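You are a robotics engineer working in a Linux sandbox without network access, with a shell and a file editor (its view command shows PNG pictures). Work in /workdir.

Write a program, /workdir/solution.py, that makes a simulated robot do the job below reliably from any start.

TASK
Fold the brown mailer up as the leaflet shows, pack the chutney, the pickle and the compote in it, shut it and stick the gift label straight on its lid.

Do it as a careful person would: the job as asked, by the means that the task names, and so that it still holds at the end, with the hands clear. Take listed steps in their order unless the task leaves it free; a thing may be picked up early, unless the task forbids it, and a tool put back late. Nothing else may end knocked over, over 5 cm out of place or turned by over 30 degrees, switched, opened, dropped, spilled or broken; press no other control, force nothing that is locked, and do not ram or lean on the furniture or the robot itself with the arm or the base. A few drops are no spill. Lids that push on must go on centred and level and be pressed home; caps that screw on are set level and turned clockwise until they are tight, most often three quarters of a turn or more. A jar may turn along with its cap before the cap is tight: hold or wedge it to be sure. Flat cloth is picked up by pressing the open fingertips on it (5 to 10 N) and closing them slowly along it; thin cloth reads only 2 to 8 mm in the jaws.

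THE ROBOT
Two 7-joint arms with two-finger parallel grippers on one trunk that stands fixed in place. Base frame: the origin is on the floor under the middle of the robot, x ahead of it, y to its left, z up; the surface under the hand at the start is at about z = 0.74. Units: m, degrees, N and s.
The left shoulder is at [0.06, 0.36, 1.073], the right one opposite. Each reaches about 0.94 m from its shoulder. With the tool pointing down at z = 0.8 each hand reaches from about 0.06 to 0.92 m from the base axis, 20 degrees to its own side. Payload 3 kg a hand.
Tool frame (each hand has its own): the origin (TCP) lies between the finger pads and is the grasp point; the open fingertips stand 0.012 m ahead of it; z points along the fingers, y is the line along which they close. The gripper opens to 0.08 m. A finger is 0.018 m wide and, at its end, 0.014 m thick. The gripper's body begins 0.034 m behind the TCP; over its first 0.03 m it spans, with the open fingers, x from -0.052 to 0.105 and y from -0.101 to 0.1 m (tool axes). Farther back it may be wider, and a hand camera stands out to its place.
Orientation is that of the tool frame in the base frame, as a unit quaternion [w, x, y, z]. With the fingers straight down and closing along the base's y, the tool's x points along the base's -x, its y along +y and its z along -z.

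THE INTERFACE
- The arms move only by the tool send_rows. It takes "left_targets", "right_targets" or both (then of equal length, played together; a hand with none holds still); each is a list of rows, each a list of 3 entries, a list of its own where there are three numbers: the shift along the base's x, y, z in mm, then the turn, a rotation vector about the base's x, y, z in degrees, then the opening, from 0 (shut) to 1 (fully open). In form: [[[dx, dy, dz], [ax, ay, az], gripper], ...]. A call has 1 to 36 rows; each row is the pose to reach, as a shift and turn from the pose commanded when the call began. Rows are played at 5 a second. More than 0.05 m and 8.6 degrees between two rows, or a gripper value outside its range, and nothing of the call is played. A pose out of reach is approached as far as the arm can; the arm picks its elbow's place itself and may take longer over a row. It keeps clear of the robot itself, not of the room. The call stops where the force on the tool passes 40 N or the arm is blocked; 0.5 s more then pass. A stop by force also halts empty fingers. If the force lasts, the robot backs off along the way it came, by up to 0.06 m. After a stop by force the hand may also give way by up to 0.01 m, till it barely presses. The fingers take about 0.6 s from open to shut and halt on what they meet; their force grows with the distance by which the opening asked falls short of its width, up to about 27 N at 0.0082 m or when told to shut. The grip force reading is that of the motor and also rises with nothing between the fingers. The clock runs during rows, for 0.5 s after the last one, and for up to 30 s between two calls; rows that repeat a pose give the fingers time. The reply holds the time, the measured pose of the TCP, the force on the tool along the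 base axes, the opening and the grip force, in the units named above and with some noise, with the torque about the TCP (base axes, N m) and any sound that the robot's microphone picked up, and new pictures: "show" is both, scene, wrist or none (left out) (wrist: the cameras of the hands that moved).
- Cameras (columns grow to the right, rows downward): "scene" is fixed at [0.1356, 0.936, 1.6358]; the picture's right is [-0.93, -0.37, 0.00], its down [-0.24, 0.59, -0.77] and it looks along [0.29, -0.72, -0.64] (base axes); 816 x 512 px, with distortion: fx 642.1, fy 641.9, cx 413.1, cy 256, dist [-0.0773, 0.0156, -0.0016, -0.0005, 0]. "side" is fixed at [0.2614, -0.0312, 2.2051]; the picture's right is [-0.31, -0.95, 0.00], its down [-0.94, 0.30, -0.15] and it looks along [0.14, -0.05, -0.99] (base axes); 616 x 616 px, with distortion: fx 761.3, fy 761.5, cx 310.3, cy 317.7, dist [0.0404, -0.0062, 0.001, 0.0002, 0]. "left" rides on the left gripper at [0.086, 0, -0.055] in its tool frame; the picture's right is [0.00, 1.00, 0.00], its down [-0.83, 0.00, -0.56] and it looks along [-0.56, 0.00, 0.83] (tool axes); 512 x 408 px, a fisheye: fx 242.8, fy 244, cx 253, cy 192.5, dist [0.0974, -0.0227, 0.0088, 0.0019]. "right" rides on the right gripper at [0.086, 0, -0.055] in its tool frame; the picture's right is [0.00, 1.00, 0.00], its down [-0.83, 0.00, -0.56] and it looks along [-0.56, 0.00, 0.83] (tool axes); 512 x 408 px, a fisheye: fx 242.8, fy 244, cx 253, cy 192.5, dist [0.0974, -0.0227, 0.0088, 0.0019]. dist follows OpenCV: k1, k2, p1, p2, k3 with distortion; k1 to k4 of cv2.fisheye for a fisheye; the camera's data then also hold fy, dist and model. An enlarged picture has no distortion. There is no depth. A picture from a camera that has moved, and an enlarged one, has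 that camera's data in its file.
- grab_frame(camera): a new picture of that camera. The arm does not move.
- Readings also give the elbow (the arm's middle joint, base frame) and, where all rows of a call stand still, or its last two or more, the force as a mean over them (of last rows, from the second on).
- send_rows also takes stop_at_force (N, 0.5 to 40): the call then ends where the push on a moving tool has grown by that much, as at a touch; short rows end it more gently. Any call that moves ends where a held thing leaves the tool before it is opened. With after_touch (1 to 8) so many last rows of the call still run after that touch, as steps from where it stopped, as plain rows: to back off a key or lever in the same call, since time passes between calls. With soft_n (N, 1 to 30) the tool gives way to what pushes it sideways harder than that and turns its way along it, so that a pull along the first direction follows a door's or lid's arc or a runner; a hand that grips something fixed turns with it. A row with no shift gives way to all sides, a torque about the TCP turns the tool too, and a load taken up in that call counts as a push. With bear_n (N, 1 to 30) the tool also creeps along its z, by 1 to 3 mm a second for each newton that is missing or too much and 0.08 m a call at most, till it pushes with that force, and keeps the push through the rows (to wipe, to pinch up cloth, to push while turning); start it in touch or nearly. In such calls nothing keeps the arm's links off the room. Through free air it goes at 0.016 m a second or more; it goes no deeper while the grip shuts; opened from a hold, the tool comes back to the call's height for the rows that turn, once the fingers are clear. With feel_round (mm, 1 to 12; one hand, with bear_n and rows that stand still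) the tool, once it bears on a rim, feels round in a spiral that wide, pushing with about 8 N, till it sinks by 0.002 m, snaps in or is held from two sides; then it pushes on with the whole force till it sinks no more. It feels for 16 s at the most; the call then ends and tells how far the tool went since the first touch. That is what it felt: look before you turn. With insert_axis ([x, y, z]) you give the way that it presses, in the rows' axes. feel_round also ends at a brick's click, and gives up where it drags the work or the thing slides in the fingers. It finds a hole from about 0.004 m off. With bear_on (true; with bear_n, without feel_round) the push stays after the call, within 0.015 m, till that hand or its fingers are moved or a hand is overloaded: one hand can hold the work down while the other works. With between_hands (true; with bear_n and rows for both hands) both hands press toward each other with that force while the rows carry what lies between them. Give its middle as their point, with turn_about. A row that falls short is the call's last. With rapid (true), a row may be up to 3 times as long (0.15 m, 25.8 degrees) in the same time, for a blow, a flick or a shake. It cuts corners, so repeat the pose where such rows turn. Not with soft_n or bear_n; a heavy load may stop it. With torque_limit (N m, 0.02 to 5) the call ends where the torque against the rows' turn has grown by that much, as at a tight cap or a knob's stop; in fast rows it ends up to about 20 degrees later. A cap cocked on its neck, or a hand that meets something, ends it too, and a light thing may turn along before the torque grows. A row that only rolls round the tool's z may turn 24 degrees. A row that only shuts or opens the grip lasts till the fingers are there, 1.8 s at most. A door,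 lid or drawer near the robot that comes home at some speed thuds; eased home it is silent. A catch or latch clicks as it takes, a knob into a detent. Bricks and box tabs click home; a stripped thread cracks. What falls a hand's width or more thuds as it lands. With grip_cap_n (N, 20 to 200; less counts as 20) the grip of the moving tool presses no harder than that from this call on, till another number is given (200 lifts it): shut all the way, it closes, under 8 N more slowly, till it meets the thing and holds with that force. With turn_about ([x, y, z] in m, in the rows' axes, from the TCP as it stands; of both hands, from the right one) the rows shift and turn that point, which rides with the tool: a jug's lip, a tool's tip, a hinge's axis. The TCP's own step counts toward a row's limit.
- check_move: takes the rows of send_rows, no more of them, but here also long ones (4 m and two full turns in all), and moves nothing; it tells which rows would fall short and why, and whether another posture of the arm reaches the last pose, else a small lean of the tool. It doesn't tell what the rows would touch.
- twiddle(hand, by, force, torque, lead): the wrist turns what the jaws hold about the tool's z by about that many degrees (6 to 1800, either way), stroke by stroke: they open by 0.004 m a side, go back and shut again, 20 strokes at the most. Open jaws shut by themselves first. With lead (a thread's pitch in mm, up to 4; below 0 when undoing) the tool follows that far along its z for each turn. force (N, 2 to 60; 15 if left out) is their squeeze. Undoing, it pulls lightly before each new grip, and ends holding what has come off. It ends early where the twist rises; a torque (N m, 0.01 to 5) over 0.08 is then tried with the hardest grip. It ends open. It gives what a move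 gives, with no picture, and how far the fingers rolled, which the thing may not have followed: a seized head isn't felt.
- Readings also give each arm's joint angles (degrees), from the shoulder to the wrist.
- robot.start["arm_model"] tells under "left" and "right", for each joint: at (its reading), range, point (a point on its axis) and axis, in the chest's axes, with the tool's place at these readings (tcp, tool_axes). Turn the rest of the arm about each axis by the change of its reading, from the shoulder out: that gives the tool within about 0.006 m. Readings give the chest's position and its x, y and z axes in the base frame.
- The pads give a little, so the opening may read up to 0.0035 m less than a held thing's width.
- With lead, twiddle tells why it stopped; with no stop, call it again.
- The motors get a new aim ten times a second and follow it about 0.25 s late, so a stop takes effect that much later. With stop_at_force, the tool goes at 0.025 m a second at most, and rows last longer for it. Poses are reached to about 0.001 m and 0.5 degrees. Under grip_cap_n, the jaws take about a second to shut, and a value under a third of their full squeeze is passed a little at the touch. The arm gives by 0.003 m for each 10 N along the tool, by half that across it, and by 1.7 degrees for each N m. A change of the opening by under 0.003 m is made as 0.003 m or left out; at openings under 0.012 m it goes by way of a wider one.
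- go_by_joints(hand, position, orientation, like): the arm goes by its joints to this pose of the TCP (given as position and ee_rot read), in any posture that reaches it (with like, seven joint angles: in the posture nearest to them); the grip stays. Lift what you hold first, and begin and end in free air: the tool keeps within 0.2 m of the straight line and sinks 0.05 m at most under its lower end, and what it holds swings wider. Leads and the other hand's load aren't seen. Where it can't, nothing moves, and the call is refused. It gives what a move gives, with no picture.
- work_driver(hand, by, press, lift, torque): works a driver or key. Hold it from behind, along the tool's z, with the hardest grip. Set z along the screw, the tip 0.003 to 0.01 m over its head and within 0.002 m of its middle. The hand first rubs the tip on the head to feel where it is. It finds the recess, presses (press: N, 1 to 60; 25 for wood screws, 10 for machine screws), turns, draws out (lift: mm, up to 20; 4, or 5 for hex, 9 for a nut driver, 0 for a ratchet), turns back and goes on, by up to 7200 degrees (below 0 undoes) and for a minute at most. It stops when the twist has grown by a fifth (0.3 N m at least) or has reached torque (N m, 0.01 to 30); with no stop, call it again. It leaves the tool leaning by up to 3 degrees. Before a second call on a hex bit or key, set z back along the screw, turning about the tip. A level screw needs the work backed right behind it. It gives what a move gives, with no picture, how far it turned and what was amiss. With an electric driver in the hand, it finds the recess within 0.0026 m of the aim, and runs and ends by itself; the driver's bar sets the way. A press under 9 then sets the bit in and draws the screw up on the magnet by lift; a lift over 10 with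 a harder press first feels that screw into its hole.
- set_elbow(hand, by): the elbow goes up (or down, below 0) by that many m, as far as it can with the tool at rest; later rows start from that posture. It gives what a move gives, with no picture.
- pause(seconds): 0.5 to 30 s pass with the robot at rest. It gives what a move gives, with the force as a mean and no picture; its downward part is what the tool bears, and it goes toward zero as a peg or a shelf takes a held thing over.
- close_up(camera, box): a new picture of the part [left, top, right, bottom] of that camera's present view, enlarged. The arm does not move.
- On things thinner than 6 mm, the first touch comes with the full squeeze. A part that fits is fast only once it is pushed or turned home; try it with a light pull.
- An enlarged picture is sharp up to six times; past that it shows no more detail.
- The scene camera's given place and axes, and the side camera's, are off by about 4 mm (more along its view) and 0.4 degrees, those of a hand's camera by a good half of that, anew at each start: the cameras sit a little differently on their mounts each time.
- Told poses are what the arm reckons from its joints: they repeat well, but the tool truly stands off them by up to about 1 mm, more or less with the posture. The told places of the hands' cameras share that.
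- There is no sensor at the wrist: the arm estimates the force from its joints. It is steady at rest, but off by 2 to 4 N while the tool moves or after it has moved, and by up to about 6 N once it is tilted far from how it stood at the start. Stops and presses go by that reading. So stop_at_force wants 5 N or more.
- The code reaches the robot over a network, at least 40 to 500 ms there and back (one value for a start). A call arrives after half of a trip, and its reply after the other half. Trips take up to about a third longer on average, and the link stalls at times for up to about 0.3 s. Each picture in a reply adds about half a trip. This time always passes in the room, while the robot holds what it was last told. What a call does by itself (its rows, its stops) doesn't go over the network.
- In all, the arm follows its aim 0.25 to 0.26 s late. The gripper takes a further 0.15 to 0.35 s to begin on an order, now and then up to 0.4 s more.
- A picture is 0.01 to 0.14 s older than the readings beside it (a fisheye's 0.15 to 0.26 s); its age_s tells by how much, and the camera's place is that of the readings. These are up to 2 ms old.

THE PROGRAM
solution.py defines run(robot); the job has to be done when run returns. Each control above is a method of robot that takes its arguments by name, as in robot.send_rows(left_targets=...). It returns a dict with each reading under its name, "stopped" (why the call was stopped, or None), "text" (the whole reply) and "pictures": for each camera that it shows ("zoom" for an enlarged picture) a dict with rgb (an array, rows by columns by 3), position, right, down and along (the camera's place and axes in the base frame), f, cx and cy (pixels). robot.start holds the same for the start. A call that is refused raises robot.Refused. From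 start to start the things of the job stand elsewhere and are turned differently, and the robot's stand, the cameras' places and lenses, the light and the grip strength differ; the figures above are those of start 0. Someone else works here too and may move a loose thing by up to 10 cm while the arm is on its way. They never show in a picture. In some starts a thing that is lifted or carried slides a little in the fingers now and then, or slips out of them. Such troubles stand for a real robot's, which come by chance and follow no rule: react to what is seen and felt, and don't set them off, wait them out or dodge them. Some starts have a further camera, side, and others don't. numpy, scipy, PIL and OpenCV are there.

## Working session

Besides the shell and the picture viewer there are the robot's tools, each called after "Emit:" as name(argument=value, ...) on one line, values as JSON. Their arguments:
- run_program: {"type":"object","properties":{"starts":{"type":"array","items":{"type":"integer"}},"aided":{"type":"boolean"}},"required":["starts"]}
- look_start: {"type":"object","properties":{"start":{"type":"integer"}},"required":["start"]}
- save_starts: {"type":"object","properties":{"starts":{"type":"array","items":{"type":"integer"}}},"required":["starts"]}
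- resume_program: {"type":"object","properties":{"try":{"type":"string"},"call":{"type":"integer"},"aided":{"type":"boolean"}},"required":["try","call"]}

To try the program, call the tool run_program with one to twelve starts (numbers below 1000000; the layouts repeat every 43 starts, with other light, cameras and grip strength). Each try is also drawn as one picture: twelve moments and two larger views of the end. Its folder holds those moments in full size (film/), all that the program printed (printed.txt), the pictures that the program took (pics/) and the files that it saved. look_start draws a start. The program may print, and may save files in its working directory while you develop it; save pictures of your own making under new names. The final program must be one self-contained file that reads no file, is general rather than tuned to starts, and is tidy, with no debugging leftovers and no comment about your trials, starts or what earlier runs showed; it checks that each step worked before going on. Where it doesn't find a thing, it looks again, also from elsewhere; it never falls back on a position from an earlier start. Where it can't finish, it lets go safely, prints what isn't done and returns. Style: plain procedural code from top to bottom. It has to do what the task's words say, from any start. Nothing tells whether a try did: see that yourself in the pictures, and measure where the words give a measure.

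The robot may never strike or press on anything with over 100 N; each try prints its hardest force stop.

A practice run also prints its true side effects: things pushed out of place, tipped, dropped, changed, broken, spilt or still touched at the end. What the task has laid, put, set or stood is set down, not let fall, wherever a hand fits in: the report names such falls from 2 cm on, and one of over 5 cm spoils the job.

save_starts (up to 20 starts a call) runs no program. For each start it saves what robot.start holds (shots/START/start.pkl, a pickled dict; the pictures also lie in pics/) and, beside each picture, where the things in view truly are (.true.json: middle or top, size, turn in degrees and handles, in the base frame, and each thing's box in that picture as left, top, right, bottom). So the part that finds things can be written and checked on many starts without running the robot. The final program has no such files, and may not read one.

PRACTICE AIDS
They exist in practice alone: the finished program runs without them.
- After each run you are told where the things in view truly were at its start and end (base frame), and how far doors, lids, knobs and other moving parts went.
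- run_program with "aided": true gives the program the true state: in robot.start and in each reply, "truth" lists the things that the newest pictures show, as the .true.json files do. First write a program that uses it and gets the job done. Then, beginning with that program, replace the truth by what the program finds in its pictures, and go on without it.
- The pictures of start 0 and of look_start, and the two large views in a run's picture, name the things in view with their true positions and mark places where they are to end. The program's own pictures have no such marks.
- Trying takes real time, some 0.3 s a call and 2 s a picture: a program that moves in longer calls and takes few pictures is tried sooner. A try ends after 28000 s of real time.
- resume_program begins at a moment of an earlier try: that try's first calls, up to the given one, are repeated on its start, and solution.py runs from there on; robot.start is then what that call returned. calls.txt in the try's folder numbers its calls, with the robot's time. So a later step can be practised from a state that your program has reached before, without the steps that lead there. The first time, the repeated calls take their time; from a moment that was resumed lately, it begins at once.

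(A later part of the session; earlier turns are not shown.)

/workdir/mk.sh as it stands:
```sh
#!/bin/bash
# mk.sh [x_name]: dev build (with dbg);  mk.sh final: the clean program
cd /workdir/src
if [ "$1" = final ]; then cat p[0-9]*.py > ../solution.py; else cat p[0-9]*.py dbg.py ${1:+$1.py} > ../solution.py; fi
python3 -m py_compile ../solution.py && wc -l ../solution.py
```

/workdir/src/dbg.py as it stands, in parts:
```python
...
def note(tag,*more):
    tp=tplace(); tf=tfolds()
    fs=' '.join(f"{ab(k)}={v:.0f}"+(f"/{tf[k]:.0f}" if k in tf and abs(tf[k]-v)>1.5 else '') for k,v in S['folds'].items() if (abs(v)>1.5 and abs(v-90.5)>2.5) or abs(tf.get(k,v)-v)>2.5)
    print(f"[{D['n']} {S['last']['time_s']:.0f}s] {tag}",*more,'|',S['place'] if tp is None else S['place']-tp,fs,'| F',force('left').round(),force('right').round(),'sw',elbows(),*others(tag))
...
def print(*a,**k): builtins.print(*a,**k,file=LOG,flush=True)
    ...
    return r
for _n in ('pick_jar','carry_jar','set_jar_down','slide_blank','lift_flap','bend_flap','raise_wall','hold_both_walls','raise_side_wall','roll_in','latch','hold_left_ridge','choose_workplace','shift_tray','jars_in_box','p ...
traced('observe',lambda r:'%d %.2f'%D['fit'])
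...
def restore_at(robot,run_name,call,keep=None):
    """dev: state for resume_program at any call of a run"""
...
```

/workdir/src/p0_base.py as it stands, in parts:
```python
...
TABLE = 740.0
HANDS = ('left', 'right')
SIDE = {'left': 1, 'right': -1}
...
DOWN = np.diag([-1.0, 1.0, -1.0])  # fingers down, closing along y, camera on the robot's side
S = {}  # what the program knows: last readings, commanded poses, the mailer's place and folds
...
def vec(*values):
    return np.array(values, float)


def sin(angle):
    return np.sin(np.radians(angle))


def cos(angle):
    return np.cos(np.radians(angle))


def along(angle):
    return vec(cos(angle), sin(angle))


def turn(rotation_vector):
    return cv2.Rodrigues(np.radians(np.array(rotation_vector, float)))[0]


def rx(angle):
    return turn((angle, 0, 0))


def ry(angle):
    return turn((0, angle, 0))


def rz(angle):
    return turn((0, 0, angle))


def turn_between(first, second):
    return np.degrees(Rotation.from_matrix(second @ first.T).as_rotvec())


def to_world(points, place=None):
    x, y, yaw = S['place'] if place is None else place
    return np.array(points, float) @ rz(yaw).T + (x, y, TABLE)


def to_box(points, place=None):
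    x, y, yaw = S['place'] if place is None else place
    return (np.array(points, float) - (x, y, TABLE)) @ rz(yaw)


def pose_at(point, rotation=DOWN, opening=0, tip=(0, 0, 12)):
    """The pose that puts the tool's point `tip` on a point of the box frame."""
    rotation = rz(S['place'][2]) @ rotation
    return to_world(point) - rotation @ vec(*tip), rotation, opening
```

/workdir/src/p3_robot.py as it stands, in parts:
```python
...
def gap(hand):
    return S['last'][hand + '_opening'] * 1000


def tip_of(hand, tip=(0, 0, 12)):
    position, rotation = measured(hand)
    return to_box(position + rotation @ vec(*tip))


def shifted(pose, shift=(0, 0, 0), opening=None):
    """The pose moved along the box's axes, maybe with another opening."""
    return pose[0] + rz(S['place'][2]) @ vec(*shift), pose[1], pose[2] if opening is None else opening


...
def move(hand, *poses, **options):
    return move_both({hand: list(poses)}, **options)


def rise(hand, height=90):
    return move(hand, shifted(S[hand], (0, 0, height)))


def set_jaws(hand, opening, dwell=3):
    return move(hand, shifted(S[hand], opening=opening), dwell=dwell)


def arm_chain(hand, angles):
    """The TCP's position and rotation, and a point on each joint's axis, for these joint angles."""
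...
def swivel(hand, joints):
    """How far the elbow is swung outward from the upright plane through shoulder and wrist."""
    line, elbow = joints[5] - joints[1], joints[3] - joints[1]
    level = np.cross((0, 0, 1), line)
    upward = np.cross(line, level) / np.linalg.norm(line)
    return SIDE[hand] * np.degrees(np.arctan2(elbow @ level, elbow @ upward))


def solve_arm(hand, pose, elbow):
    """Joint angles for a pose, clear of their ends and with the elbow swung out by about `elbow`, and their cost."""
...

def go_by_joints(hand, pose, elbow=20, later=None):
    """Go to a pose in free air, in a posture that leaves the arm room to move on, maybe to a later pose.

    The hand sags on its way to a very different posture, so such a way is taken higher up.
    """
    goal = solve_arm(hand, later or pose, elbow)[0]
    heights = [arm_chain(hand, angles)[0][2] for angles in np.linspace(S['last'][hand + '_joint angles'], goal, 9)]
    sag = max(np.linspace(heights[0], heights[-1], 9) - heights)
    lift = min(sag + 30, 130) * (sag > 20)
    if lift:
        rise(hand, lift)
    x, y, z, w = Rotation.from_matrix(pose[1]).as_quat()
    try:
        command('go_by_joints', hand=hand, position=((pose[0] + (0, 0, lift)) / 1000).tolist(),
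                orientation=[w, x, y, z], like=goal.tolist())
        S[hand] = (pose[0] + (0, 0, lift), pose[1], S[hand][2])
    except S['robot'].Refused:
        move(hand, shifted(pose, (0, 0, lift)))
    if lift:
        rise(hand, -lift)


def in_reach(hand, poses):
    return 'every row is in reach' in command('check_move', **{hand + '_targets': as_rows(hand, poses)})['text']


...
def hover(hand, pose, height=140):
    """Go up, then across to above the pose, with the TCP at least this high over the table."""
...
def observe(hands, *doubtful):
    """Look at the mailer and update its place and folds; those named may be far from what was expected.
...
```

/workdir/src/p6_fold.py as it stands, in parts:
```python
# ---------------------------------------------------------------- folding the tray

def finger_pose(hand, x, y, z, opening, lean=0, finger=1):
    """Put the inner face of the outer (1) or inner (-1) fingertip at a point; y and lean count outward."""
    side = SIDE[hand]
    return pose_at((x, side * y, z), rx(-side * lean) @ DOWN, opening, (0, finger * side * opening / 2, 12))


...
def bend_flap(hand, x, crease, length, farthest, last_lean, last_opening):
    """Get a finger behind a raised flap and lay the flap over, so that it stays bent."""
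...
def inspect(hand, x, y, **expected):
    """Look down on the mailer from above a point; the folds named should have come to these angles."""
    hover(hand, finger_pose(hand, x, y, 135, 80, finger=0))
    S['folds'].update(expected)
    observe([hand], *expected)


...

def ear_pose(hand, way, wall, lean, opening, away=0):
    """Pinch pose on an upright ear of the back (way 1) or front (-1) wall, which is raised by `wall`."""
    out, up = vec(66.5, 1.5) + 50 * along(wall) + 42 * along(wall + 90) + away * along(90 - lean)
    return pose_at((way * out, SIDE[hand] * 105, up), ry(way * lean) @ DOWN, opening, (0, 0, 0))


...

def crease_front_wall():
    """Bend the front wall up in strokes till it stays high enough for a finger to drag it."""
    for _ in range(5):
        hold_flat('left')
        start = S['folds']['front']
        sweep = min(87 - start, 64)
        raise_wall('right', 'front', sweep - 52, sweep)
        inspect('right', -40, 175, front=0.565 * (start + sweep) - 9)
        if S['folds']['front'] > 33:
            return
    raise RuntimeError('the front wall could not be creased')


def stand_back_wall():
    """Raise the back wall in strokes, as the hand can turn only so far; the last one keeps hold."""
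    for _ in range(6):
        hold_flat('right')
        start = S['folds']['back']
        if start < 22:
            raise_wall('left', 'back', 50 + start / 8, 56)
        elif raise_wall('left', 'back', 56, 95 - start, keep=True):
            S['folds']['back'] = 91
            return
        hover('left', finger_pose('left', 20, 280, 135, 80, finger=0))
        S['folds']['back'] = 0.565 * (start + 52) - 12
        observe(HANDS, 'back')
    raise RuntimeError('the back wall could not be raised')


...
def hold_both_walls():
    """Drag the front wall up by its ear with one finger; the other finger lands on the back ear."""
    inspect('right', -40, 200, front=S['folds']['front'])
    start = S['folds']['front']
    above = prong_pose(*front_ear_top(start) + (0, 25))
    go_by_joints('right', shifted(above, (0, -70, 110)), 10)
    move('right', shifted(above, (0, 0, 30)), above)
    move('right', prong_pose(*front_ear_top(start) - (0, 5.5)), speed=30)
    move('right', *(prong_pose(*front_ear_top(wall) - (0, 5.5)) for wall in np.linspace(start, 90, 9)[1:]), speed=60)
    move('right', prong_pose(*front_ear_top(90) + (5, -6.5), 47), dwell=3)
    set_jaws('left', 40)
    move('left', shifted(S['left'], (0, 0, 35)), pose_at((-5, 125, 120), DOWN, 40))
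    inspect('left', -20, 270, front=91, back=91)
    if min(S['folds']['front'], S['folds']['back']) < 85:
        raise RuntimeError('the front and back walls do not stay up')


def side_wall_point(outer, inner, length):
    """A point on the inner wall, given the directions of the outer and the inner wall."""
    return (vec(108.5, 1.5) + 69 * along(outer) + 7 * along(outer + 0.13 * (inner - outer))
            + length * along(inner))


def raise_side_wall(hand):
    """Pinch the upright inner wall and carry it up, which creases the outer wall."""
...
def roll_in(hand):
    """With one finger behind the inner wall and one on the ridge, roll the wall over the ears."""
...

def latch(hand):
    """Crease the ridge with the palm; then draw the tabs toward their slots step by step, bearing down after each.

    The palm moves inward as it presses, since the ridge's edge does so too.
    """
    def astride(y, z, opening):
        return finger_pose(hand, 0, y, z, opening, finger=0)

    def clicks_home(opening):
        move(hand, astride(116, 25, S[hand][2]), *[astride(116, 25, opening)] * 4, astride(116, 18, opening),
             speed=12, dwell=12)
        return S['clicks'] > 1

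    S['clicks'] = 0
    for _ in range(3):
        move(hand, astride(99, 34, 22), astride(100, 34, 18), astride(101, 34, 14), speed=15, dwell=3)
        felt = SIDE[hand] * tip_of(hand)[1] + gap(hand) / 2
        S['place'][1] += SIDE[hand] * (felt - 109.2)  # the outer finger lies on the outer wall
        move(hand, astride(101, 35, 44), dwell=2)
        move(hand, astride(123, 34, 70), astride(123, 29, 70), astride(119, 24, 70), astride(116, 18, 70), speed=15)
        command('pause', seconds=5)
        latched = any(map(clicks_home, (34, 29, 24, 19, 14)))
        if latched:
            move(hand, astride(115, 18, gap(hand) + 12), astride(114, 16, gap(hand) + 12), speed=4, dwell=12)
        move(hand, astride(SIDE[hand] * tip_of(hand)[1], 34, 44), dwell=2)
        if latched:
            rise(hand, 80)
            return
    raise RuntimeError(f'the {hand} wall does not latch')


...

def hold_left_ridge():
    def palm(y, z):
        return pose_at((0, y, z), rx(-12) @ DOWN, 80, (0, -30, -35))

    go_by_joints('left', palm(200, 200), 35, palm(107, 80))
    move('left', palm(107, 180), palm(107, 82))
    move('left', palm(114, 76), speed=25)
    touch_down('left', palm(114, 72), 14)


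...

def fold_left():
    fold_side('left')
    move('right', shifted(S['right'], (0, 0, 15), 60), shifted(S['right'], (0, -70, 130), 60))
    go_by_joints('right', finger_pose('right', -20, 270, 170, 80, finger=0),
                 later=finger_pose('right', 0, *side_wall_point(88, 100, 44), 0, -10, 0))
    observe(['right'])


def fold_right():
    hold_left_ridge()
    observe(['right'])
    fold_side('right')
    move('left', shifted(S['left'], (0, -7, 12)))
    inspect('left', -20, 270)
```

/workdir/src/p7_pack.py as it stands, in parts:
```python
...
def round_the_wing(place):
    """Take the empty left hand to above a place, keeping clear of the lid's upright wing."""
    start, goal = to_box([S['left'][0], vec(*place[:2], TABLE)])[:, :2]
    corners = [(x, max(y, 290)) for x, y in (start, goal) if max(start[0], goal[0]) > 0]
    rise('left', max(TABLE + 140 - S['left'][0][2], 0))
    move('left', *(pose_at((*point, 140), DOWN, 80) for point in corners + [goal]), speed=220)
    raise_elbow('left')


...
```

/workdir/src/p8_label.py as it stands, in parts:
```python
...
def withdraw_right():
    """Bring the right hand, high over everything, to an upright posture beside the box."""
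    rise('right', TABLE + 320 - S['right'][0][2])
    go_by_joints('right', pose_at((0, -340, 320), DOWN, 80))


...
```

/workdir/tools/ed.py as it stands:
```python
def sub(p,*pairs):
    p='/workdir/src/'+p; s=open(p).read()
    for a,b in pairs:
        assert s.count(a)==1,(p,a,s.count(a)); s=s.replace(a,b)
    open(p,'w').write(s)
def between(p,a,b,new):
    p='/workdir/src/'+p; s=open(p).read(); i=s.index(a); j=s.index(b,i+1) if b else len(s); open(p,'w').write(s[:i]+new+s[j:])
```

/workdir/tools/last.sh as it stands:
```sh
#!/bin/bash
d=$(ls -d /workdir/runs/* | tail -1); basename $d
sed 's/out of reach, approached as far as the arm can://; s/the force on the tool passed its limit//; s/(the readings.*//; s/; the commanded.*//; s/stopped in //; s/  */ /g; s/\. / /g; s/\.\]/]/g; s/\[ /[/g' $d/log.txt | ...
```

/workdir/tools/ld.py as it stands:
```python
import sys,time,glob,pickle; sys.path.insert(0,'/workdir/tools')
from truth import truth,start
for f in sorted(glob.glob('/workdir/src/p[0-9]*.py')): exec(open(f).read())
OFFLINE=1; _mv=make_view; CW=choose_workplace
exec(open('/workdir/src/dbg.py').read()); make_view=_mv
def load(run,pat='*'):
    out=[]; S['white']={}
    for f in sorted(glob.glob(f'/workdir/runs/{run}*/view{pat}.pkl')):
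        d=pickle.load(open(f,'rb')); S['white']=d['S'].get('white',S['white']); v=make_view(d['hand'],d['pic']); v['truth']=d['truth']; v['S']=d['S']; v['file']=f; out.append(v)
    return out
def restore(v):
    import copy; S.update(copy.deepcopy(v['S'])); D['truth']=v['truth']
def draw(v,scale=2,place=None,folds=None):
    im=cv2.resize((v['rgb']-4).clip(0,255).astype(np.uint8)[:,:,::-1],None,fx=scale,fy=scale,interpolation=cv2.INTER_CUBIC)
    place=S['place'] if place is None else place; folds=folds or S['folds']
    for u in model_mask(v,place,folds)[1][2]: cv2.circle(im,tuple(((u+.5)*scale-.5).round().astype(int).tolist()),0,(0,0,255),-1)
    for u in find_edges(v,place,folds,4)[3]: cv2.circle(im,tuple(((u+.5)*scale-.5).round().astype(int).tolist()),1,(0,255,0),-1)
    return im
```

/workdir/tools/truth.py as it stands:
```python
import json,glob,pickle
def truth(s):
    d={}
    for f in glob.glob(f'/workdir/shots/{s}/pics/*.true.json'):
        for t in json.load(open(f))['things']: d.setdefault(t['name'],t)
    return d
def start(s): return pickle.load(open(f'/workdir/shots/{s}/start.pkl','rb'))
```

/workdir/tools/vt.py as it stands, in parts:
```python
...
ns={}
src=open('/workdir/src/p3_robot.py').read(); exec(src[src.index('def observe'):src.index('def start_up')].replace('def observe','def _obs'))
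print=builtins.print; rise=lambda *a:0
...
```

```bash
cd /workdir && cat > /tmp/t1.py <<'E'
exec(open('/workdir/tools/ld.py').read())
import builtins; P=builtins.print
d=pickle.load(open('/workdir/runs/098_start9/stage5.pkl','rb')); S.update(d['S'])
a=vec(34,-27,-22,159,-13,46,26); b=vec(-92,65,108,151,-56,66,61)
def palm(y, z): return pose_at((0, y, z), rx(-12) @ DOWN, 80, (0, -30, -35))
g,c=solve_arm('left',palm(107,80),35); P(g,c)
for q in np.linspace(a,b,9):
    p,R,j=arm_chain('left',q); P(to_box(p).round(),R[:,2].round(2),'elbow',to_box(j[3]).round(),'wrist',to_box(j[5]).round(),round(swivel('left',j)))
P(S['arm_model']['left']['range'])
low, high = np.array(S['arm_model']['left']['range']).T
for pose in (palm(107,80),palm(200,200),palm(107,180)):
  for el in (15,25,35):
    def misses(angles):
        position, rotation, joints = arm_chain('left', angles)
        return np.r_[position - pose[0], 3 * turn_between(pose[1], rotation), 0.1 * (swivel('left', joints) - el),0.3 * np.maximum(18 - np.minimum(angles - low, high - angles), 0)]
    r=least_squares(misses,a,bounds=(low+2,high-2),max_nfev=60); P(el,r.x.round(),round(r.cost,2),solve_arm('left',pose,el)[0].round())
E
python3 /tmp/t1.py; grep -n "go_by_joints" runs/098_start9/calls.txt | cut -c1-250
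```

```text
[-39.6  41.3  52.5 143.4 -72.2  20.7  79. ] 0.02166483347657965
[-15. 268. 241.] [ 0. -0. -1.] elbow [-403.  448.  649.] wrist [-96. 311. 446.] 11
[-25. 304. 187.] [-0.1  0.2 -1. ] elbow [-365.  387.  659.] wrist [-80. 295. 405.] 2
[-51. 330. 129.] [-0.3  0.4 -0.9] elbow [-306.  356.  654.] wrist [-68. 288. 349.] -1
[-89. 335.  77.] [-0.4  0.5 -0.8] elbow [-244.  359.  637.] wrist [-66. 283. 295.] 3
[-124.  313.   45.] [-0.5  0.4 -0.8] elbow [-194.  394.  612.] wrist [-69. 274. 260.] 13
[-139.  269.   41.] [-0.5  0.3 -0.8] elbow [-168.  452.  584.] wrist [-69. 262. 255.] 27
[-119.  221.   73.] [-0.5  0.1 -0.9] elbow [-171.  523.  554.] wrist [-58. 259. 286.] 41
[-66. 196. 144.] [-0.3 -0.1 -1. ] elbow [-208.  593.  523.] wrist [-41. 282. 350.] 54
[  0. 221. 250.] [ 0.  -0.2 -1. ] elbow [-275.  650.  490.] wrist [-40. 340. 437.] 65
[[-164.0, 164.0], [-99.0, 99.0], [-164.0, 164.0], [6.0, 174.0], [-164.0, 164.0], [-33.0, 179.0], [-209.0, 119.0]]
15 [-15.  27.  33. 149. -34.   5.  52.] 0.0 [-15.  27.  33. 149. -34.   5.  52.]
25 [-27.  32.  41. 146. -56.  11.  69.] 0.06 [-31.  35.  45. 145. -62.  14.  73.]
35 [-32.  35.  46. 145. -63.  14.  73.] 0.49 [-40.  41.  53. 143. -72.  21.  79.]
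15 [ 80. -19. -70. 159. -16.  25.  29.] 0.58 [ 80. -19. -70. 159. -16.  25.  29.]
25 [ 87. -28. -80. 158. -35.  29.  42.] 0.23 [ 87. -28. -80. 158. -35.  29.  42.]
35 [ 90. -36. -84. 157. -47.  34.  50.] 0.02 [ 90. -36. -84. 157. -47.  34.  50.]
15 [-58.  15.  81. 153. -13.  20.  38.] 0.0 [-58.  15.  81. 153. -13.  20.  38.]
25 [-61.  25.  81. 151. -36.  24.  55.] 0.0 [-61.  25.  81. 151. -36.  24.  55.]
35 [-63.  35.  81. 149. -52.  31.  66.] 0.0 [-63.  35.  81. 149. -52.  31.  66.]
244:244 368.9 s go_by_joints
328:328 603.1 s go_by_joints
333:333 613.2 s go_by_joints
385:385 711.9 s go_by_joints
498:498 871.9 s go_by_joints
506:506 890.2 s go_by_joints
514:514 908.1 s go_by_joints
535:535 948.4 s go_by_joints
541:541 960.8 s go_by_joints
566:566 1004.4 s go_by_joints
```

```bash
cd /workdir && cat > /tmp/e1.py <<'E'
exec(open('/workdir/tools/ed.py').read())
between('p6_fold.py','def latch(hand):','def hold_left_ridge():','''def roll_side(hand):
    """Crease the side's inner and outer wall and roll them over the ears."""
    outer, ridge, inner = (hand + ' ' + name for name in ('outer', 'ridge', 'inner'))
    for _ in range(7):
        if S['folds'][outer] <= 30 and S['folds'][inner] <= 50:
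            bend_flap(hand, 0, 184.5, 66, 150, 25, 80)
            inspect(hand, -20, 270, **{inner: 72})
        elif S['folds'][outer] <= 30:
            raise_side_wall(hand)
            S['folds'][inner] = 55
            inspect(hand, -20, 270, **{outer: 37})
        elif roll_in(hand):
            S['clicks'] = 0
            return
        else:
            S['folds'].update({ridge: 6, inner: 72})
            inspect(hand, -20, 270, **{outer: 50})
    raise RuntimeError(f'the {hand} wall could not be rolled in')


def latch(hand):
    """Crease the ridge with the palm, then draw the tabs toward their slots step by step, bearing down after each.

    The palm moves inward as it presses, since the ridge's edge does so too. True once both tabs have clicked.
    """
    def astride(y, z, opening):
        return finger_pose(hand, 0, y, z, opening, finger=0)

    def clicks_home(opening):
        move(hand, astride(116, 27.5, S[hand][2]), *[astride(116, 27.5, opening)] * 4, astride(116, 18, opening),
             speed=12, dwell=12)
        return S['clicks'] > 1

    move(hand, astride(99, 34, 22), astride(100, 34, 18), astride(101, 34, 14), speed=15, dwell=3)
    felt = SIDE[hand] * tip_of(hand)[1] + gap(hand) / 2
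    S['place'][1] += SIDE[hand] * (felt - 109.2)  # the outer finger lies on the outer wall
    move(hand, astride(101, 35, 44), dwell=2)
    move(hand, astride(123, 34, 70), astride(123, 29, 70), astride(119, 24, 70), astride(116, 18, 70), speed=15)
    command('pause', seconds=5)
    latched = any(map(clicks_home, (31, 26, 21, 16, 12)))
    if latched:
        move(hand, astride(115, 18, gap(hand) + 12), astride(114, 16, gap(hand) + 12), speed=4, dwell=12)
    move(hand, astride(SIDE[hand] * tip_of(hand)[1], 34, 44), dwell=2)
    if latched:
        rise(hand, 80)
        S['locked'] += ['front', 'back'] + [f'{hand} {name}' for name in ('outer', 'ridge', 'inner', 'front ear', 'back ear')]
        S['folds'].update(dict.fromkeys(S['locked'], 90))
        inspect(hand, -20, 270)
    return latched


''')
between('p6_fold.py','def fold_left():',None,'''def fold_left():
    roll_side('left')
    for opening in (54, 58, 62):  # a front wall that is held too far in gets under the ridge
        move('right', shifted(S['right'], (0, 0, 0.5), opening), speed=0.5)
        if latch('left'):
            break
    else:
        raise RuntimeError('the left wall does not latch')
    move('right', shifted(S['right'], (0, 0, 15), 62), shifted(S['right'], (0, -70, 130), 62))
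    go_by_joints('right', finger_pose('right', -20, 270, 170, 80, finger=0),
                 later=finger_pose('right', 0, *side_wall_point(88, 100, 44), 0, -10, 0))
    observe(['right'])


def fold_right():
    hold_left_ridge()
    observe(['right'])
    roll_side('right')
    if not any(latch('right') for _ in range(3)):
        raise RuntimeError('the right wall does not latch')
    move('left', shifted(S['left'], (0, -7, 12)))
    inspect('left', -20, 270)


''')
sub('dbg.py',("'raise_side_wall','roll_in','latch'","'raise_side_wall','roll_in','latch'"))
E
python3 /tmp/e1.py; cat > src/x_hold.py <<'E'
_c3=command
def command(name,**k):
    r=_c3(name,**k)
    if name in('send_rows','go_by_joints','set_elbow'): note(name,k.get('by',''),tip_of('left').round(),np.round(r['left_joint angles']),np.round(r['left_elbow'],3)*1000)
    return r
def run(robot):
    restore_at(robot,'098_start9',331); command('grab_frame',camera='right')
    def palm(y, z): return pose_at((0, y, z), rx(-12) @ DOWN, 80, (0, -30, -35))
    move('left', palm(107, 180), palm(107, 82))
    for by in (0.3,-0.02,0.3,-0.01,-0.01,-0.02,0.3):
        command('set_elbow',hand='left',by=by)
    print(S['last']['text'][:300])
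    move('left', palm(107, 180))
    go_by_joints('left', palm(107, 180),-15)
    for by in (-0.02,0.3,-0.02,0.3):
        command('set_elbow',hand='left',by=by)
E
./mk.sh x_hold
```

```text
1701 ../solution.py
```

Emit:
resume_program(try="098_start9", call=331, aided=true)

```text
start 9: the program ran to its end; ended at 627 s after 16 calls; force stops 0; side effects: none; picture: runs/109_start9/film.png
truly, at the start (base frame, m): brown mailer middle [0.377, -0.046, 0.741], turned -75.0 degrees; chutney middle [0.461, 0.264, 0.762], turned -159.0 degrees; brown mailer inside top [0.381, -0.045, 0.743], turned -75.0 degrees; pickle middle [0.499, 0.395, 0.762], turned -155.0 degrees; compote middle [0.719, 0.133, 0.762], turned -116.0 degrees; gift label middle [0.633, -0.328, 0.815], turned -101.0 degrees; brown mailer right lid wing middle [0.603, -0.113, 0.741], turned to 0.0 degrees (shut 90.0, open 0.0); brown mailer right back ear middle [0.508, -0.151, 0.741], turned to 0.0 degrees (shut 90.0, open 0.0); label feeder middle [0.659, -0.332, 0.777], turned -101.0 degrees; brown mailer lid middle [0.571, 0.005, 0.741], turned to -0.0 degrees (shut 90.0, open 0.0); leaflet middle [0.892, -0.126, 0.873], turned -94.0 degrees; brown mailer tuck flap middle [0.663, 0.03, 0.741], turned to -0.0 degrees (shut 90.0, open 0.0); brown mailer back wall middle [0.475, -0.02, 0.741], turned to -0.0 degrees (shut 90.0, open 0.0); brown mailer left lid wing middle [0.541, 0.124, 0.741], turned to 0.0 degrees (shut 90.0, open 0.0); brown mailer left back ear middle [0.439, 0.11, 0.741], turned to 0.0 degrees (shut 90.0, open 0.0); brown mailer right outer wall middle [0.413, -0.184, 0.741], turned to 0.0 degrees (shut 90.0, open 0.0)
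truly, at the end (base frame, m): brown mailer middle [0.447, 0.009, 0.741], turned -86.0 degrees; chutney middle [0.59, 0.43, 0.762], turned -151.0 degrees; brown mailer inside top [0.451, 0.009, 0.743], turned -86.0 degrees; pickle middle [0.5, 0.4, 0.762], turned -155.0 degrees; compote middle [0.605, 0.34, 0.762], turned -116.0 degrees; gift label middle [0.633, -0.328, 0.815], turned -101.0 degrees; brown mailer left lid wing middle [0.505, 0.136, 0.877], turned to -1.4 degrees (shut 90.0, open 0.0); brown mailer left wall top middle [0.44, 0.114, 0.811], turned to 88.0 degrees (shut 90.0, open 0.0); brown mailer left outer wall middle [0.44, 0.117, 0.776], turned to 89.6 degrees (shut 90.0, open 0.0); brown mailer left inner wall middle [0.44, 0.11, 0.777], turned to 91.4 degrees (shut 90.0, open 0.0); brown mailer left front ear middle [0.403, 0.111, 0.776], turned to 89.6 degrees (shut 90.0, open 0.0); brown mailer left back ear middle [0.476, 0.116, 0.775], turned to 89.6 degrees (shut 90.0, open 0.0); brown mailer lid middle [0.513, 0.013, 0.875], turned to -0.0 degrees (shut 90.0, open 0.0); brown mailer tuck flap middle [0.513, 0.013, 0.971], turned to -0.0 degrees (shut 90.0, open 0.0); brown mailer back wall middle [0.514, 0.013, 0.776], turned to 90.2 degrees (shut 90.0, open 0.0); brown mailer right inner wall middle [0.462, -0.206, 0.756], turned to 24.6 degrees (shut 90.0, open 0.0)
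truly, parts that move: brown mailer right lid wing turns from 90 (shut) to 0 (open) degrees: 0 at the start, -3.4 to 0 on the way, -3.4 at the end; brown mailer right back ear turns from 90 (shut) to 0 (open) degrees: 0 at the start, 0 to 0 on the way, 0 at the end; brown mailer lid turns from 90 (shut) to 0 (open) degrees: -0 at the start, -0 to -0 on the way, -0 at the end; brown mailer tuck flap turns from 90 (shut) to 0 (open) degrees: -0 at the start, -0 to -0 on the way, -0 at the end; brown mailer back wall turns from 90 (shut) to 0 (open) degrees: -0 at the start, -0 to 90.2 on the way, 90.2 at the end; brown mailer left lid wing turns from 90 (shut) to 0 (open) degrees: 0 at the start, -1.4 to 0 on the way, -1.4 at the end; brown mailer left back ear turns from 90 (shut) to 0 (open) degrees: 0 at the start, 0 to 89.6 on the way, 89.6 at the end; brown mailer right outer wall turns from 90 (shut) to 0 (open) degrees: 0 at the start, 0 to 0 on the way, 0 at the end
```

```bash
cd /workdir && tools/last.sh 220
```

```text
109_start9
[334 610s] send_rows [0 126 30] [46 21 -10 145 62 14 -19] [200 234 1340] | [0 -0.6 -0 ] ri=24 | F [-1 1 3] [3 2 0] sw [-4, -3]
[335 611s] set_elbow 0.3 [1 126 30] [46 21 -10 145 62 14 -19] [200 234 1340] | [0 -0.6 -0 ] ri=24 | F [-1 1 3] [3 2 0] sw [-4, -3]
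[336 612s] set_elbow -0.02 [0 126 30] [79 28 -42 143 78 27 -28] [153 171 1323] | [0 -0.6 -0 ] ri=24 | F [0 -0 2] [3 1 1] sw [-19, -3]
[337 614s] set_elbow 0.3 [0 126 29] [55 22 -18 144 66 17 -22] [190 220 1338] | [0 -0.6 -0 ] ri=24 | F [-0 0 3] [3 2 0] sw [-7, -3]
[338 615s] set_elbow -0.01 [-0 126 29] [66 24 -29 143 72 21 -25] [175 199 1333] | [0 -0.6 -0 ] ri=24 | F [0 -0 2] [3 1 -0] sw [-12, -3]
[339 616s] set_elbow -0.01 [-0 126 29] [76 27 -38 143 76 26 -27] [159 179 1326] | [0 -0.6 -0 ] ri=24 | F [1 -1 2] [3 0 -0] sw [-17, -3]
[340 617s] set_elbow -0.02 [-0 126 29] [88 33 -51 142 82 33 -29] [130 145 1309] | [0 -0.6 -0 ] ri=24 | F [-1 0 3] [3 1 -0] sw [-26, -3]
[341 618s] set_elbow 0.3 [0 126 29] [64 23 -27 144 71 20 -24] [178 203 1334] | [0 -0.6 -0 ] ri=24 | F [-0 -0 1] [2 1 -0] sw [-11, -3]
time_s: 618.5
left_position: [0.4387, 0.1367, 0.7811]
left_ee_rot: [0.002, -0.036, 0.994, -0.104]
left_contact_force: [-0.3, -0.1, 1.4]
left_torque: [0.18, 0.1, 0.04]
left_opening: 0.08
left_grasp_force: 0.1
left_joint angles: [64.3, 23.4, -27.4, 143.6, 70.9, 20.4, -24.5]
left_elbow: [0.178, 0.203, 
[342 620s] send_rows [0 125 128] [74 2 -43 152 31 23 8] [134 304 1386] | [0 -0.7 -0 ] ri=24 | F [0 -2 1] [2 0 -1] sw [-2, -3]
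[343 622s] go_by_joints [0 127 128] [113 13 -79 150 50 30 -6] [101 248 1377] | [0 -0.7 -0 ] ri=24 | F [-2 -1 2] [2 0 -1] sw [-13, -3]
[344 623s] set_elbow -0.02 [-0 126 128] [117 24 -83 148 62 38 -13] [72 202 1358] | [0 -0.7 -0 ] ri=24 | F [-2 -1 2] [1 0 -2] sw [-23, -3]
[345 625s] set_elbow 0.3 [0 127 128] [107 8 -75 151 42 26 -1] [117 274 1383] | [0 -0.7 -0 ] ri=24 | F [-1 0 2] [2 1 -2] sw [-8, -3]
[346 626s] set_elbow -0.02 [0 126 128] [116 21 -82 148 60 36 -12] [79 212 1364] | [0 -0.7 -0 ] ri=24 | F [-1 -1 1] [1 1 -2] sw [-21, -3]
[347 627s] set_elbow 0.3 [0 127 128] [111 11 -78 150 48 28 -4] [107 258 1380] | [0 -0.7 -0 ] ri=24 | F [-1 1 2] [2 1 -2] sw [-11, -3]
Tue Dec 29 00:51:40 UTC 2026
```

```bash
cd /workdir && cat > /tmp/e2.py <<'E'
exec(open('/workdir/tools/ed.py').read())
between('p3_robot.py','def go_by_joints(','def in_reach(','''def go_by_joints(hand, pose, elbow=20, later=None):
    """Go to a pose in free air, in a posture that leaves the arm room to move on, maybe to a later pose.

    The hand sags and swings on its way to a very different posture, so such a way is taken above everything.
    """
    goal = solve_arm(hand, later or pose, elbow)[0]
    heights = [arm_chain(hand, angles)[0][2] for angles in np.linspace(S['last'][hand + '_joint angles'], goal, 9)]
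    level = TABLE + 360 * (max(np.linspace(heights[0], heights[-1], 9) - heights) > 20)
    rise_to(hand, level)
    above = shifted(pose, (0, 0, max(level - pose[0][2], 0)), S[hand][2])
    x, y, z, w = Rotation.from_matrix(pose[1]).as_quat()
    try:
        command('go_by_joints', hand=hand, position=(above[0] / 1000).tolist(), orientation=[w, x, y, z],
                like=goal.tolist())
        S[hand] = above
    except S['robot'].Refused:
        move(hand, above)
    move(hand, pose)


''')
sub('p3_robot.py',('''def set_jaws(''','''def rise_to(hand, level):
    if S[hand][0][2] < level:
        rise(hand, level - S[hand][0][2])


def set_jaws('''))
sub('p7_pack.py',("rise('left', max(TABLE + 140 - S['left'][0][2], 0))","rise_to('left', TABLE + 140)"))
sub('p8_label.py',("rise('right', TABLE + 320 - S['right'][0][2])","rise_to('right', TABLE + 320)"))
between('p6_fold.py','def ear_pose(','def crease_front_wall(','''def ear_pose(hand, way, wall, lean, opening, away, splay):
    """Pinch pose on an upright ear of the back (way 1) or front (-1) wall, which is raised by `wall`.

    The ear is turned outward about its own crease by `splay`.
    """
    out, up = 50 * along(wall) + 42 * along(wall + 90) + away * along(90 - lean)
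    swing = turn(-SIDE[hand] * splay * vec(cos(wall), 0, way * sin(wall)))
    return pose_at(vec(way * 66.5, SIDE[hand] * 105, 1.5) + swing @ vec(way * out, 0, up),
                   swing @ ry(way * lean) @ DOWN, opening, (0, 0, 0))


def raise_wall(hand, name, lean, sweep, keep=False):
    """Pinch the wall's ear and turn with it. Unless told to keep it, ease it back and let go."""
    way, start = (1 if name == 'back' else -1), S['folds'][name]

    def pinch(wall, opening=0, away=0):
        return ear_pose(hand, way, wall, lean - (wall - start), opening, away, keep * SPLAY * (wall - start) / sweep)

    hover(hand, pinch(start, 40, 35))
    move(hand, pinch(start, 40, 35), pinch(start, 40))
    set_jaws(hand, 0, 4)
    raised = gap(hand) > 1.2 and move(hand, *map(pinch, np.linspace(start, start + sweep, 9)[1:]))
    if raised and keep:
        return True
    if raised:
        move(hand, *map(pinch, np.linspace(start + sweep, 0.565 * (start + sweep) - 6, 5)[1:]))
    set_jaws(hand, 40, 2)
    move(hand, (S[hand][0] - 45 * S[hand][1][:, 2], S[hand][1], 40))
    return False


''')
sub('p6_fold.py',('''# ---------------------------------------------------------------- folding the tray
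''','''# ---------------------------------------------------------------- folding the tray

SPLAY = 14  # a held back ear is turned outward this far, which takes the hand's camera out of the front ear's way

'''),
("""            S['folds']['back'] = 91
            return
""","""            S['folds'].update({'back': 91, 'left back ear': 90 - SPLAY})
            return
"""),
('''    set_jaws('left', 40)
    move('left', shifted(S['left'], (0, 0, 35)), pose_at((-5, 125, 120), DOWN, 40))
    inspect('left', -20, 270, front=91, back=91)
    if min(S['folds']['front'], S['folds']['back']) < 85:
        raise RuntimeError('the front and back walls do not stay up')
''','''    corner = to_world((66.5, 105, 0))
    move('left', (corner + rz(SPLAY) @ (S['left'][0] - corner), rz(SPLAY) @ S['left'][1], 0), speed=15)
    set_jaws('left', 40)
    move('left', shifted(S['left'], (0, 0, 35)), pose_at((-5, 125, 120), DOWN, 40))
    S['folds']['left back ear'] = 90
    inspect('left', -20, 270, front=91, back=91)
    return min(S['folds']['front'], S['folds']['back']) > 85


def withdraw_prongs():
    move('right', shifted(S['right'], (0, 0, 15), 62), shifted(S['right'], (0, -70, 130), 62))
    go_by_joints('right', finger_pose('right', -20, 270, 170, 80, finger=0),
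                 later=finger_pose('right', 0, *side_wall_point(88, 100, 44), 0, -10, 0))
'''),
('''    stand_back_wall()
    hold_both_walls()
''','''    for _ in range(3):
        stand_back_wall()
        if hold_both_walls():
            return
        withdraw_prongs()
        S['folds'].update(front=40, back=38)
        observe(HANDS, 'front', 'back')
    raise RuntimeError('the front and back walls do not stay up')
'''),
('''    move('right', shifted(S['right'], (0, 0, 15), 62), shifted(S['right'], (0, -70, 130), 62))
    go_by_joints('right', finger_pose('right', -20, 270, 170, 80, finger=0),
                 later=finger_pose('right', 0, *side_wall_point(88, 100, 44), 0, -10, 0))
    observe(['right'])
''','''    withdraw_prongs()
    observe(['right'])
'''),
("go_by_joints('left', palm(200, 200), 35, palm(107, 80))\n    move('left', palm(107, 180), palm(107, 82))","go_by_joints('left', shifted(palm(130, 200), (-20, 0, 0)), 25, palm(107, 80))\n    move('left', palm(107, 130), palm(107, 82))"))
E
python3 /tmp/e2.py; grep -n "go_by_joints(" src/p[678]*.py; grep -n "STAGE 3" runs/098_start20/log.txt runs/098_start40/log.txt; ./mk.sh
```

```text
src/p6_fold.py:168:    go_by_joints('right', shifted(above, (0, -70, 110)), 10)
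src/p6_fold.py:184:    go_by_joints('right', finger_pose('right', -20, 270, 170, 80, finger=0),
src/p6_fold.py:282:    go_by_joints('left', shifted(palm(130, 200), (-20, 0, 0)), 25, palm(107, 80))
src/p7_pack.py:68:    go_by_joints('left', pose_at((-20, 300, 200), DOWN, 80), 0)
src/p7_pack.py:105:    go_by_joints(hand, side_pose(hand, 95, 280, 230, S[hand][2], 14), 10)
src/p7_pack.py:148:    go_by_joints('left', top_pose(100, 320, S['left'][2], 25, 14, 250), 30)
src/p8_label.py:29:    go_by_joints('right', pose_at((0, -340, 320), DOWN, 80))
src/p8_label.py:50:        go_by_joints('right', above, 10, before)
src/p8_label.py:74:    go_by_joints('right', at(far_end - 54, 150), 10, at(far_end - 140, 60))
runs/098_start20/log.txt:44:== STAGE 3 stand_walls after call 187
runs/098_start40/log.txt:44:== STAGE 3 stand_walls after call 184
1708 ../solution.py
```

Emit:
run_program(starts=[20,40,0,5,25,23,17,3,1,4,7,8], aided=true)

```text
start 20: the program ran to its end; ended at 870 s after 547 calls; force stops 3, the hardest at 42 N; side effects: none; picture: runs/110_start20/film.png
truly, at the start (base frame, m): brown mailer middle [0.396, 0.033, 0.741], turned -91.0 degrees; chutney middle [0.334, 0.341, 0.762], turned 143.0 degrees; brown mailer inside top [0.4, 0.033, 0.743], turned -91.0 degrees; pickle middle [0.546, 0.314, 0.762], turned -163.0 degrees; compote middle [0.637, 0.379, 0.762], turned -118.0 degrees; gift label middle [0.5, -0.28, 0.815], turned -82.0 degrees; brown mailer tuck flap middle [0.692, 0.03, 0.741], turned to -0.0 degrees (shut 90.0, open 0.0); brown mailer right lid wing middle [0.596, -0.092, 0.741], turned to 0.0 degrees (shut 90.0, open 0.0); brown mailer lid middle [0.596, 0.031, 0.741], turned to 0.0 degrees (shut 90.0, open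 0.0); brown mailer back wall middle [0.497, 0.032, 0.741], turned to -0.0 degrees (shut 90.0, open 0.0); brown mailer right back ear middle [0.494, -0.103, 0.741], turned to 0.0 degrees (shut 90.0, open 0.0); leaflet middle [0.883, 0.132, 0.873], turned -81.0 degrees; brown mailer left inner wall middle [0.398, 0.251, 0.741], turned to 0.0 degrees (shut 90.0, open 0.0); brown mailer left lid wing middle [0.599, 0.154, 0.741], turned to 0.0 degrees (shut 90.0, open 0.0); brown mailer left wall top middle [0.398, 0.214, 0.741], turned to 0.0 degrees (shut 90.0, open 0.0); label feeder middle [0.526, -0.276, 0.777], turned -82.0 degrees
truly, at the end (base frame, m): gift label middle [0.459, 0.01, 0.81], turned -91.0 degrees; brown mailer lid middle [0.459, 0.032, 0.808], turned to 91.5 degrees (shut 90.0, open 0.0); brown mailer back wall middle [0.524, 0.032, 0.776], turned to 90.6 degrees (shut 90.0, open 0.0); brown mailer right wall top middle [0.457, -0.073, 0.811], turned to 85.4 degrees (shut 90.0, open 0.0); brown mailer left wall top middle [0.458, 0.137, 0.811], turned to 88.4 degrees (shut 90.0, open 0.0); brown mailer left lid wing middle [0.459, 0.127, 0.782], turned to 93.2 degrees (shut 90.0, open 0.0); brown mailer right lid wing middle [0.458, -0.065, 0.782], turned to 89.2 degrees (shut 90.0, open 0.0); brown mailer tuck flap middle [0.394, 0.032, 0.775], turned to 88.1 degrees (shut 90.0, open 0.0); brown mailer front wall middle [0.391, 0.032, 0.776], turned to 89.4 degrees (shut 90.0, open 0.0); brown mailer right inner wall middle [0.457, -0.069, 0.777], turned to 94.0 degrees (shut 90.0, open 0.0); brown mailer left inner wall middle [0.458, 0.133, 0.777], turned to 91.0 degrees (shut 90.0, open 0.0); brown mailer right outer wall middle [0.457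, -0.077, 0.776], turned to 89.6 degrees (shut 90.0, open 0.0); brown mailer left outer wall middle [0.458, 0.14, 0.776], turned to 89.6 degrees (shut 90.0, open 0.0); brown mailer right front ear middle [0.421, -0.073, 0.775], turned to 89.6 degrees (shut 90.0, open 0.0); brown mailer left front ear middle [0.421, 0.137, 0.775], turned to 89.6 degrees (shut 90.0, open 0.0); label feeder middle [0.526, -0.276, 0.777], turned -82.0 degrees
truly, parts that move: brown mailer tuck flap turns from 90 (shut) to 0 (open) degrees: -0 at the start, -0.4 to 117.4 on the way, 88.1 at the end; brown mailer right lid wing turns from 90 (shut) to 0 (open) degrees: 0 at the start, -6.8 to 172 on the way, 89.2 at the end; brown mailer lid turns from 90 (shut) to 0 (open) degrees: 0 at the start, -1.3 to 91.5 on the way, 91.5 at the end; brown mailer back wall turns from 90 (shut) to 0 (open) degrees: -0 at the start, -0 to 92 on the way, 90.6 at the end; brown mailer right back ear turns from 90 (shut) to 0 (open) degrees: 0 at the start, 0 to 172 on the way, 89.6 at the end; brown mailer left inner wall turns from 90 (shut) to 0 (open) degrees: 0 at the start, 0 to 141 on the way, 91 at the end; brown mailer left lid wing turns from 90 (shut) to 0 (open) degrees: 0 at the start, -2.9 to 172 on the way, 93.2 at the end; brown mailer left wall top turns from 90 (shut) to 0 (open) degrees: 0 at the start, -0.4 to 90.4 on the way, 88.4 at the end
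DONE

start 40: the program ran to its end; ended at 974 s after 564 calls; force stops 1, the hardest at 40 N; side effects: none; picture: runs/110_start40/film.png
truly, at the start (base frame, m): brown mailer middle [0.464, -0.079, 0.741], turned -70.0 degrees; chutney middle [0.343, 0.246, 0.762], turned -74.0 degrees; brown mailer inside top [0.467, -0.077, 0.743], turned -70.0 degrees; pickle middle [0.569, 0.244, 0.762], turned -76.0 degrees; compote middle [0.428, 0.229, 0.762], turned -105.0 degrees; gift label middle [0.516, -0.438, 0.815], turned -111.0 degrees; brown mailer left lid wing middle [0.611, 0.106, 0.741], turned to 0.0 degrees (shut 90.0, open 0.0); brown mailer left back ear middle [0.511, 0.082, 0.741], turned to 0.0 degrees (shut 90.0, open 0.0); label feeder middle [0.541, -0.447, 0.777], turned -111.0 degrees; brown mailer right inner wall middle [0.538, -0.284, 0.741], turned to 0.0 degrees (shut 90.0, open 0.0); brown mailer right wall top middle [0.525, -0.249, 0.741], turned to 0.0 degrees (shut 90.0, open 0.0); brown mailer left inner wall middle [0.389, 0.126, 0.741], turned to 0.0 degrees (shut 90.0, open 0.0); brown mailer right back ear middle [0.603, -0.172, 0.741], turned to 0.0 degrees (shut 90.0, open 0.0); brown mailer right outer wall middle [0.512, -0.213, 0.741], turned to 0.0 degrees (shut 90.0, open 0.0); brown mailer left wall top middle [0.402, 0.091, 0.741], turned to 0.0 degrees (shut 90.0, open 0.0); brown mailer left outer wall middle [0.415, 0.056, 0.741], turned to 0.0 degrees (shut 90.0, open 0.0)
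truly, at the end (base frame, m): brown mailer middle [0.456, 0.033, 0.741], turned -91.0 degrees; gift label middle [0.459, 0.011, 0.81], turned -91.0 degrees; brown mailer lid middle [0.457, 0.033, 0.808], turned to 91.5 degrees (shut 90.0, open 0.0); brown mailer back wall middle [0.522, 0.032, 0.776], turned to 90.6 degrees (shut 90.0, open 0.0); brown mailer right wall top middle [0.455, -0.072, 0.811], turned to 86.1 degrees (shut 90.0, open 0.0); brown mailer left wall top middle [0.458, 0.138, 0.811], turned to 87.6 degrees (shut 90.0, open 0.0); brown mailer right lid wing middle [0.456, -0.062, 0.782], turned to 94.5 degrees (shut 90.0, open 0.0); brown mailer left lid wing middle [0.458, 0.128, 0.782], turned to 94.0 degrees (shut 90.0, open 0.0); brown mailer tuck flap middle [0.393, 0.034, 0.775], turned to 88.1 degrees (shut 90.0, open 0.0); brown mailer front wall middle [0.389, 0.034, 0.776], turned to 89.4 degrees (shut 90.0, open 0.0); brown mailer right inner wall middle [0.455, -0.068, 0.777], turned to 93.3 degrees (shut 90.0, open 0.0); brown mailer left inner wall middle [0.458, 0.135, 0.777], turned to 91.8 degrees (shut 90.0, open 0.0); brown mailer right outer wall middle [0.455, -0.075, 0.776], turned to 89.6 degrees (shut 90.0, open 0.0); brown mailer left outer wall middle [0.458, 0.142, 0.776], turned to 89.6 degrees (shut 90.0, open 0.0); brown mailer right front ear middle [0.418, -0.071, 0.775], turned to 89.6 degrees (shut 90.0, open 0.0); brown mailer left front ear middle [0.421, 0.139, 0.775], turned to 89.6 degrees (shut 90.0, open 0.0)
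truly, parts that move: brown mailer left lid wing turns from 90 (shut) to 0 (open) degrees: 0 at the start, -2.9 to 172 on the way, 94 at the end; brown mailer left back ear turns from 90 (shut) to 0 (open) degrees: 0 at the start, 0 to 172 on the way, 89.6 at the end; brown mailer right inner wall turns from 90 (shut) to 0 (open) degrees: 0 at the start, 0 to 139.8 on the way, 93.3 at the end; brown mailer right wall top turns from 90 (shut) to 0 (open) degrees: 0 at the start, -0.2 to 88.7 on the way, 86.1 at the end; brown mailer left inner wall turns from 90 (shut) to 0 (open) degrees: 0 at the start, 0 to 141.1 on the way, 91.8 at the end; brown mailer right back ear turns from 90 (shut) to 0 (open) degrees: 0 at the start, 0 to 172 on the way, 89.6 at the end; brown mailer right outer wall turns from 90 (shut) to 0 (open) degrees: 0 at the start, 0 to 90.4 on the way, 89.6 at the end; brown mailer left wall top turns from 90 (shut) to 0 (open) degrees: 0 at the start, -0.3 to 89.6 on the way, 87.6 at the end
DONE

start 0: the program ran to its end; ended at 906 s after 545 calls; force stops 4, the hardest at 40 N; side effects: none; picture: runs/110_start0/film.png
truly, at the start (base frame, m): brown mailer middle [0.431, -0.148, 0.741], turned -110.0 degrees; chutney middle [0.441, 0.29, 0.762], turned -128.0 degrees; brown mailer inside top [0.435, -0.149, 0.743], turned -110.0 degrees; pickle middle [0.624, 0.074, 0.762], turned 168.0 degrees; compote middle [0.386, 0.162, 0.762], turned -153.0 degrees; gift label middle [0.458, -0.481, 0.815], turned -94.0 degrees; brown mailer right lid wing middle [0.577, -0.333, 0.741], turned to 0.0 degrees (shut 90.0, open 0.0); brown mailer lid middle [0.619, -0.217, 0.741], turned to -0.0 degrees (shut 90.0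, open 0.0); brown mailer right back ear middle [0.478, -0.309, 0.741], turned to 0.0 degrees (shut 90.0, open 0.0); brown mailer left inner wall middle [0.506, 0.057, 0.741], turned to 0.0 degrees (shut 90.0, open 0.0); brown mailer back wall middle [0.526, -0.183, 0.741], turned to -0.0 degrees (shut 90.0, open 0.0); brown mailer left wall top middle [0.493, 0.022, 0.741], turned to 0.0 degrees (shut 90.0, open 0.0); brown mailer tuck flap middle [0.709, -0.25, 0.741], turned to -0.0 degrees (shut 90.0, open 0.0); label feeder middle [0.484, -0.483, 0.777], turned -94.0 degrees; brown mailer left outer wall middle [0.48, -0.013, 0.741], turned to 0.0 degrees (shut 90.0, open 0.0); brown mailer right outer wall middle [0.381, -0.282, 0.741], turned to 0.0 degrees (shut 90.0, open 0.0)
truly, at the end (base frame, m): gift label middle [0.453, -0.003, 0.81], turned -87.0 degrees; brown mailer lid middle [0.455, 0.014, 0.808], turned to 91.5 degrees (shut 90.0, open 0.0); brown mailer back wall middle [0.52, 0.017, 0.776], turned to 90.6 degrees (shut 90.0, open 0.0); brown mailer left wall top middle [0.448, 0.119, 0.811], turned to 87.6 degrees (shut 90.0, open 0.0); brown mailer right wall top middle [0.46, -0.091, 0.811], turned to 87.8 degrees (shut 90.0, open 0.0); brown mailer left lid wing middle [0.449, 0.109, 0.782], turned to 93.6 degrees (shut 90.0, open 0.0); brown mailer right lid wing middle [0.46, -0.081, 0.782], turned to 94.7 degrees (shut 90.0, open 0.0); brown mailer tuck flap middle [0.39, 0.01, 0.775], turned to 88.1 degrees (shut 90.0, open 0.0); brown mailer front wall middle [0.387, 0.01, 0.776], turned to 89.4 degrees (shut 90.0, open 0.0); brown mailer left inner wall middle [0.448, 0.115, 0.777], turned to 91.8 degrees (shut 90.0, open 0.0);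 brown mailer right inner wall middle [0.46, -0.088, 0.777], turned to 91.6 degrees (shut 90.0, open 0.0); brown mailer left outer wall middle [0.448, 0.122, 0.776], turned to 89.6 degrees (shut 90.0, open 0.0); brown mailer right outer wall middle [0.46, -0.095, 0.776], turned to 89.6 degrees (shut 90.0, open 0.0); brown mailer left front ear middle [0.411, 0.116, 0.775], turned to 89.6 degrees (shut 90.0, open 0.0); brown mailer right front ear middle [0.423, -0.093, 0.775], turned to 89.6 degrees (shut 90.0, open 0.0); label feeder middle [0.484, -0.483, 0.777], turned -94.0 degrees
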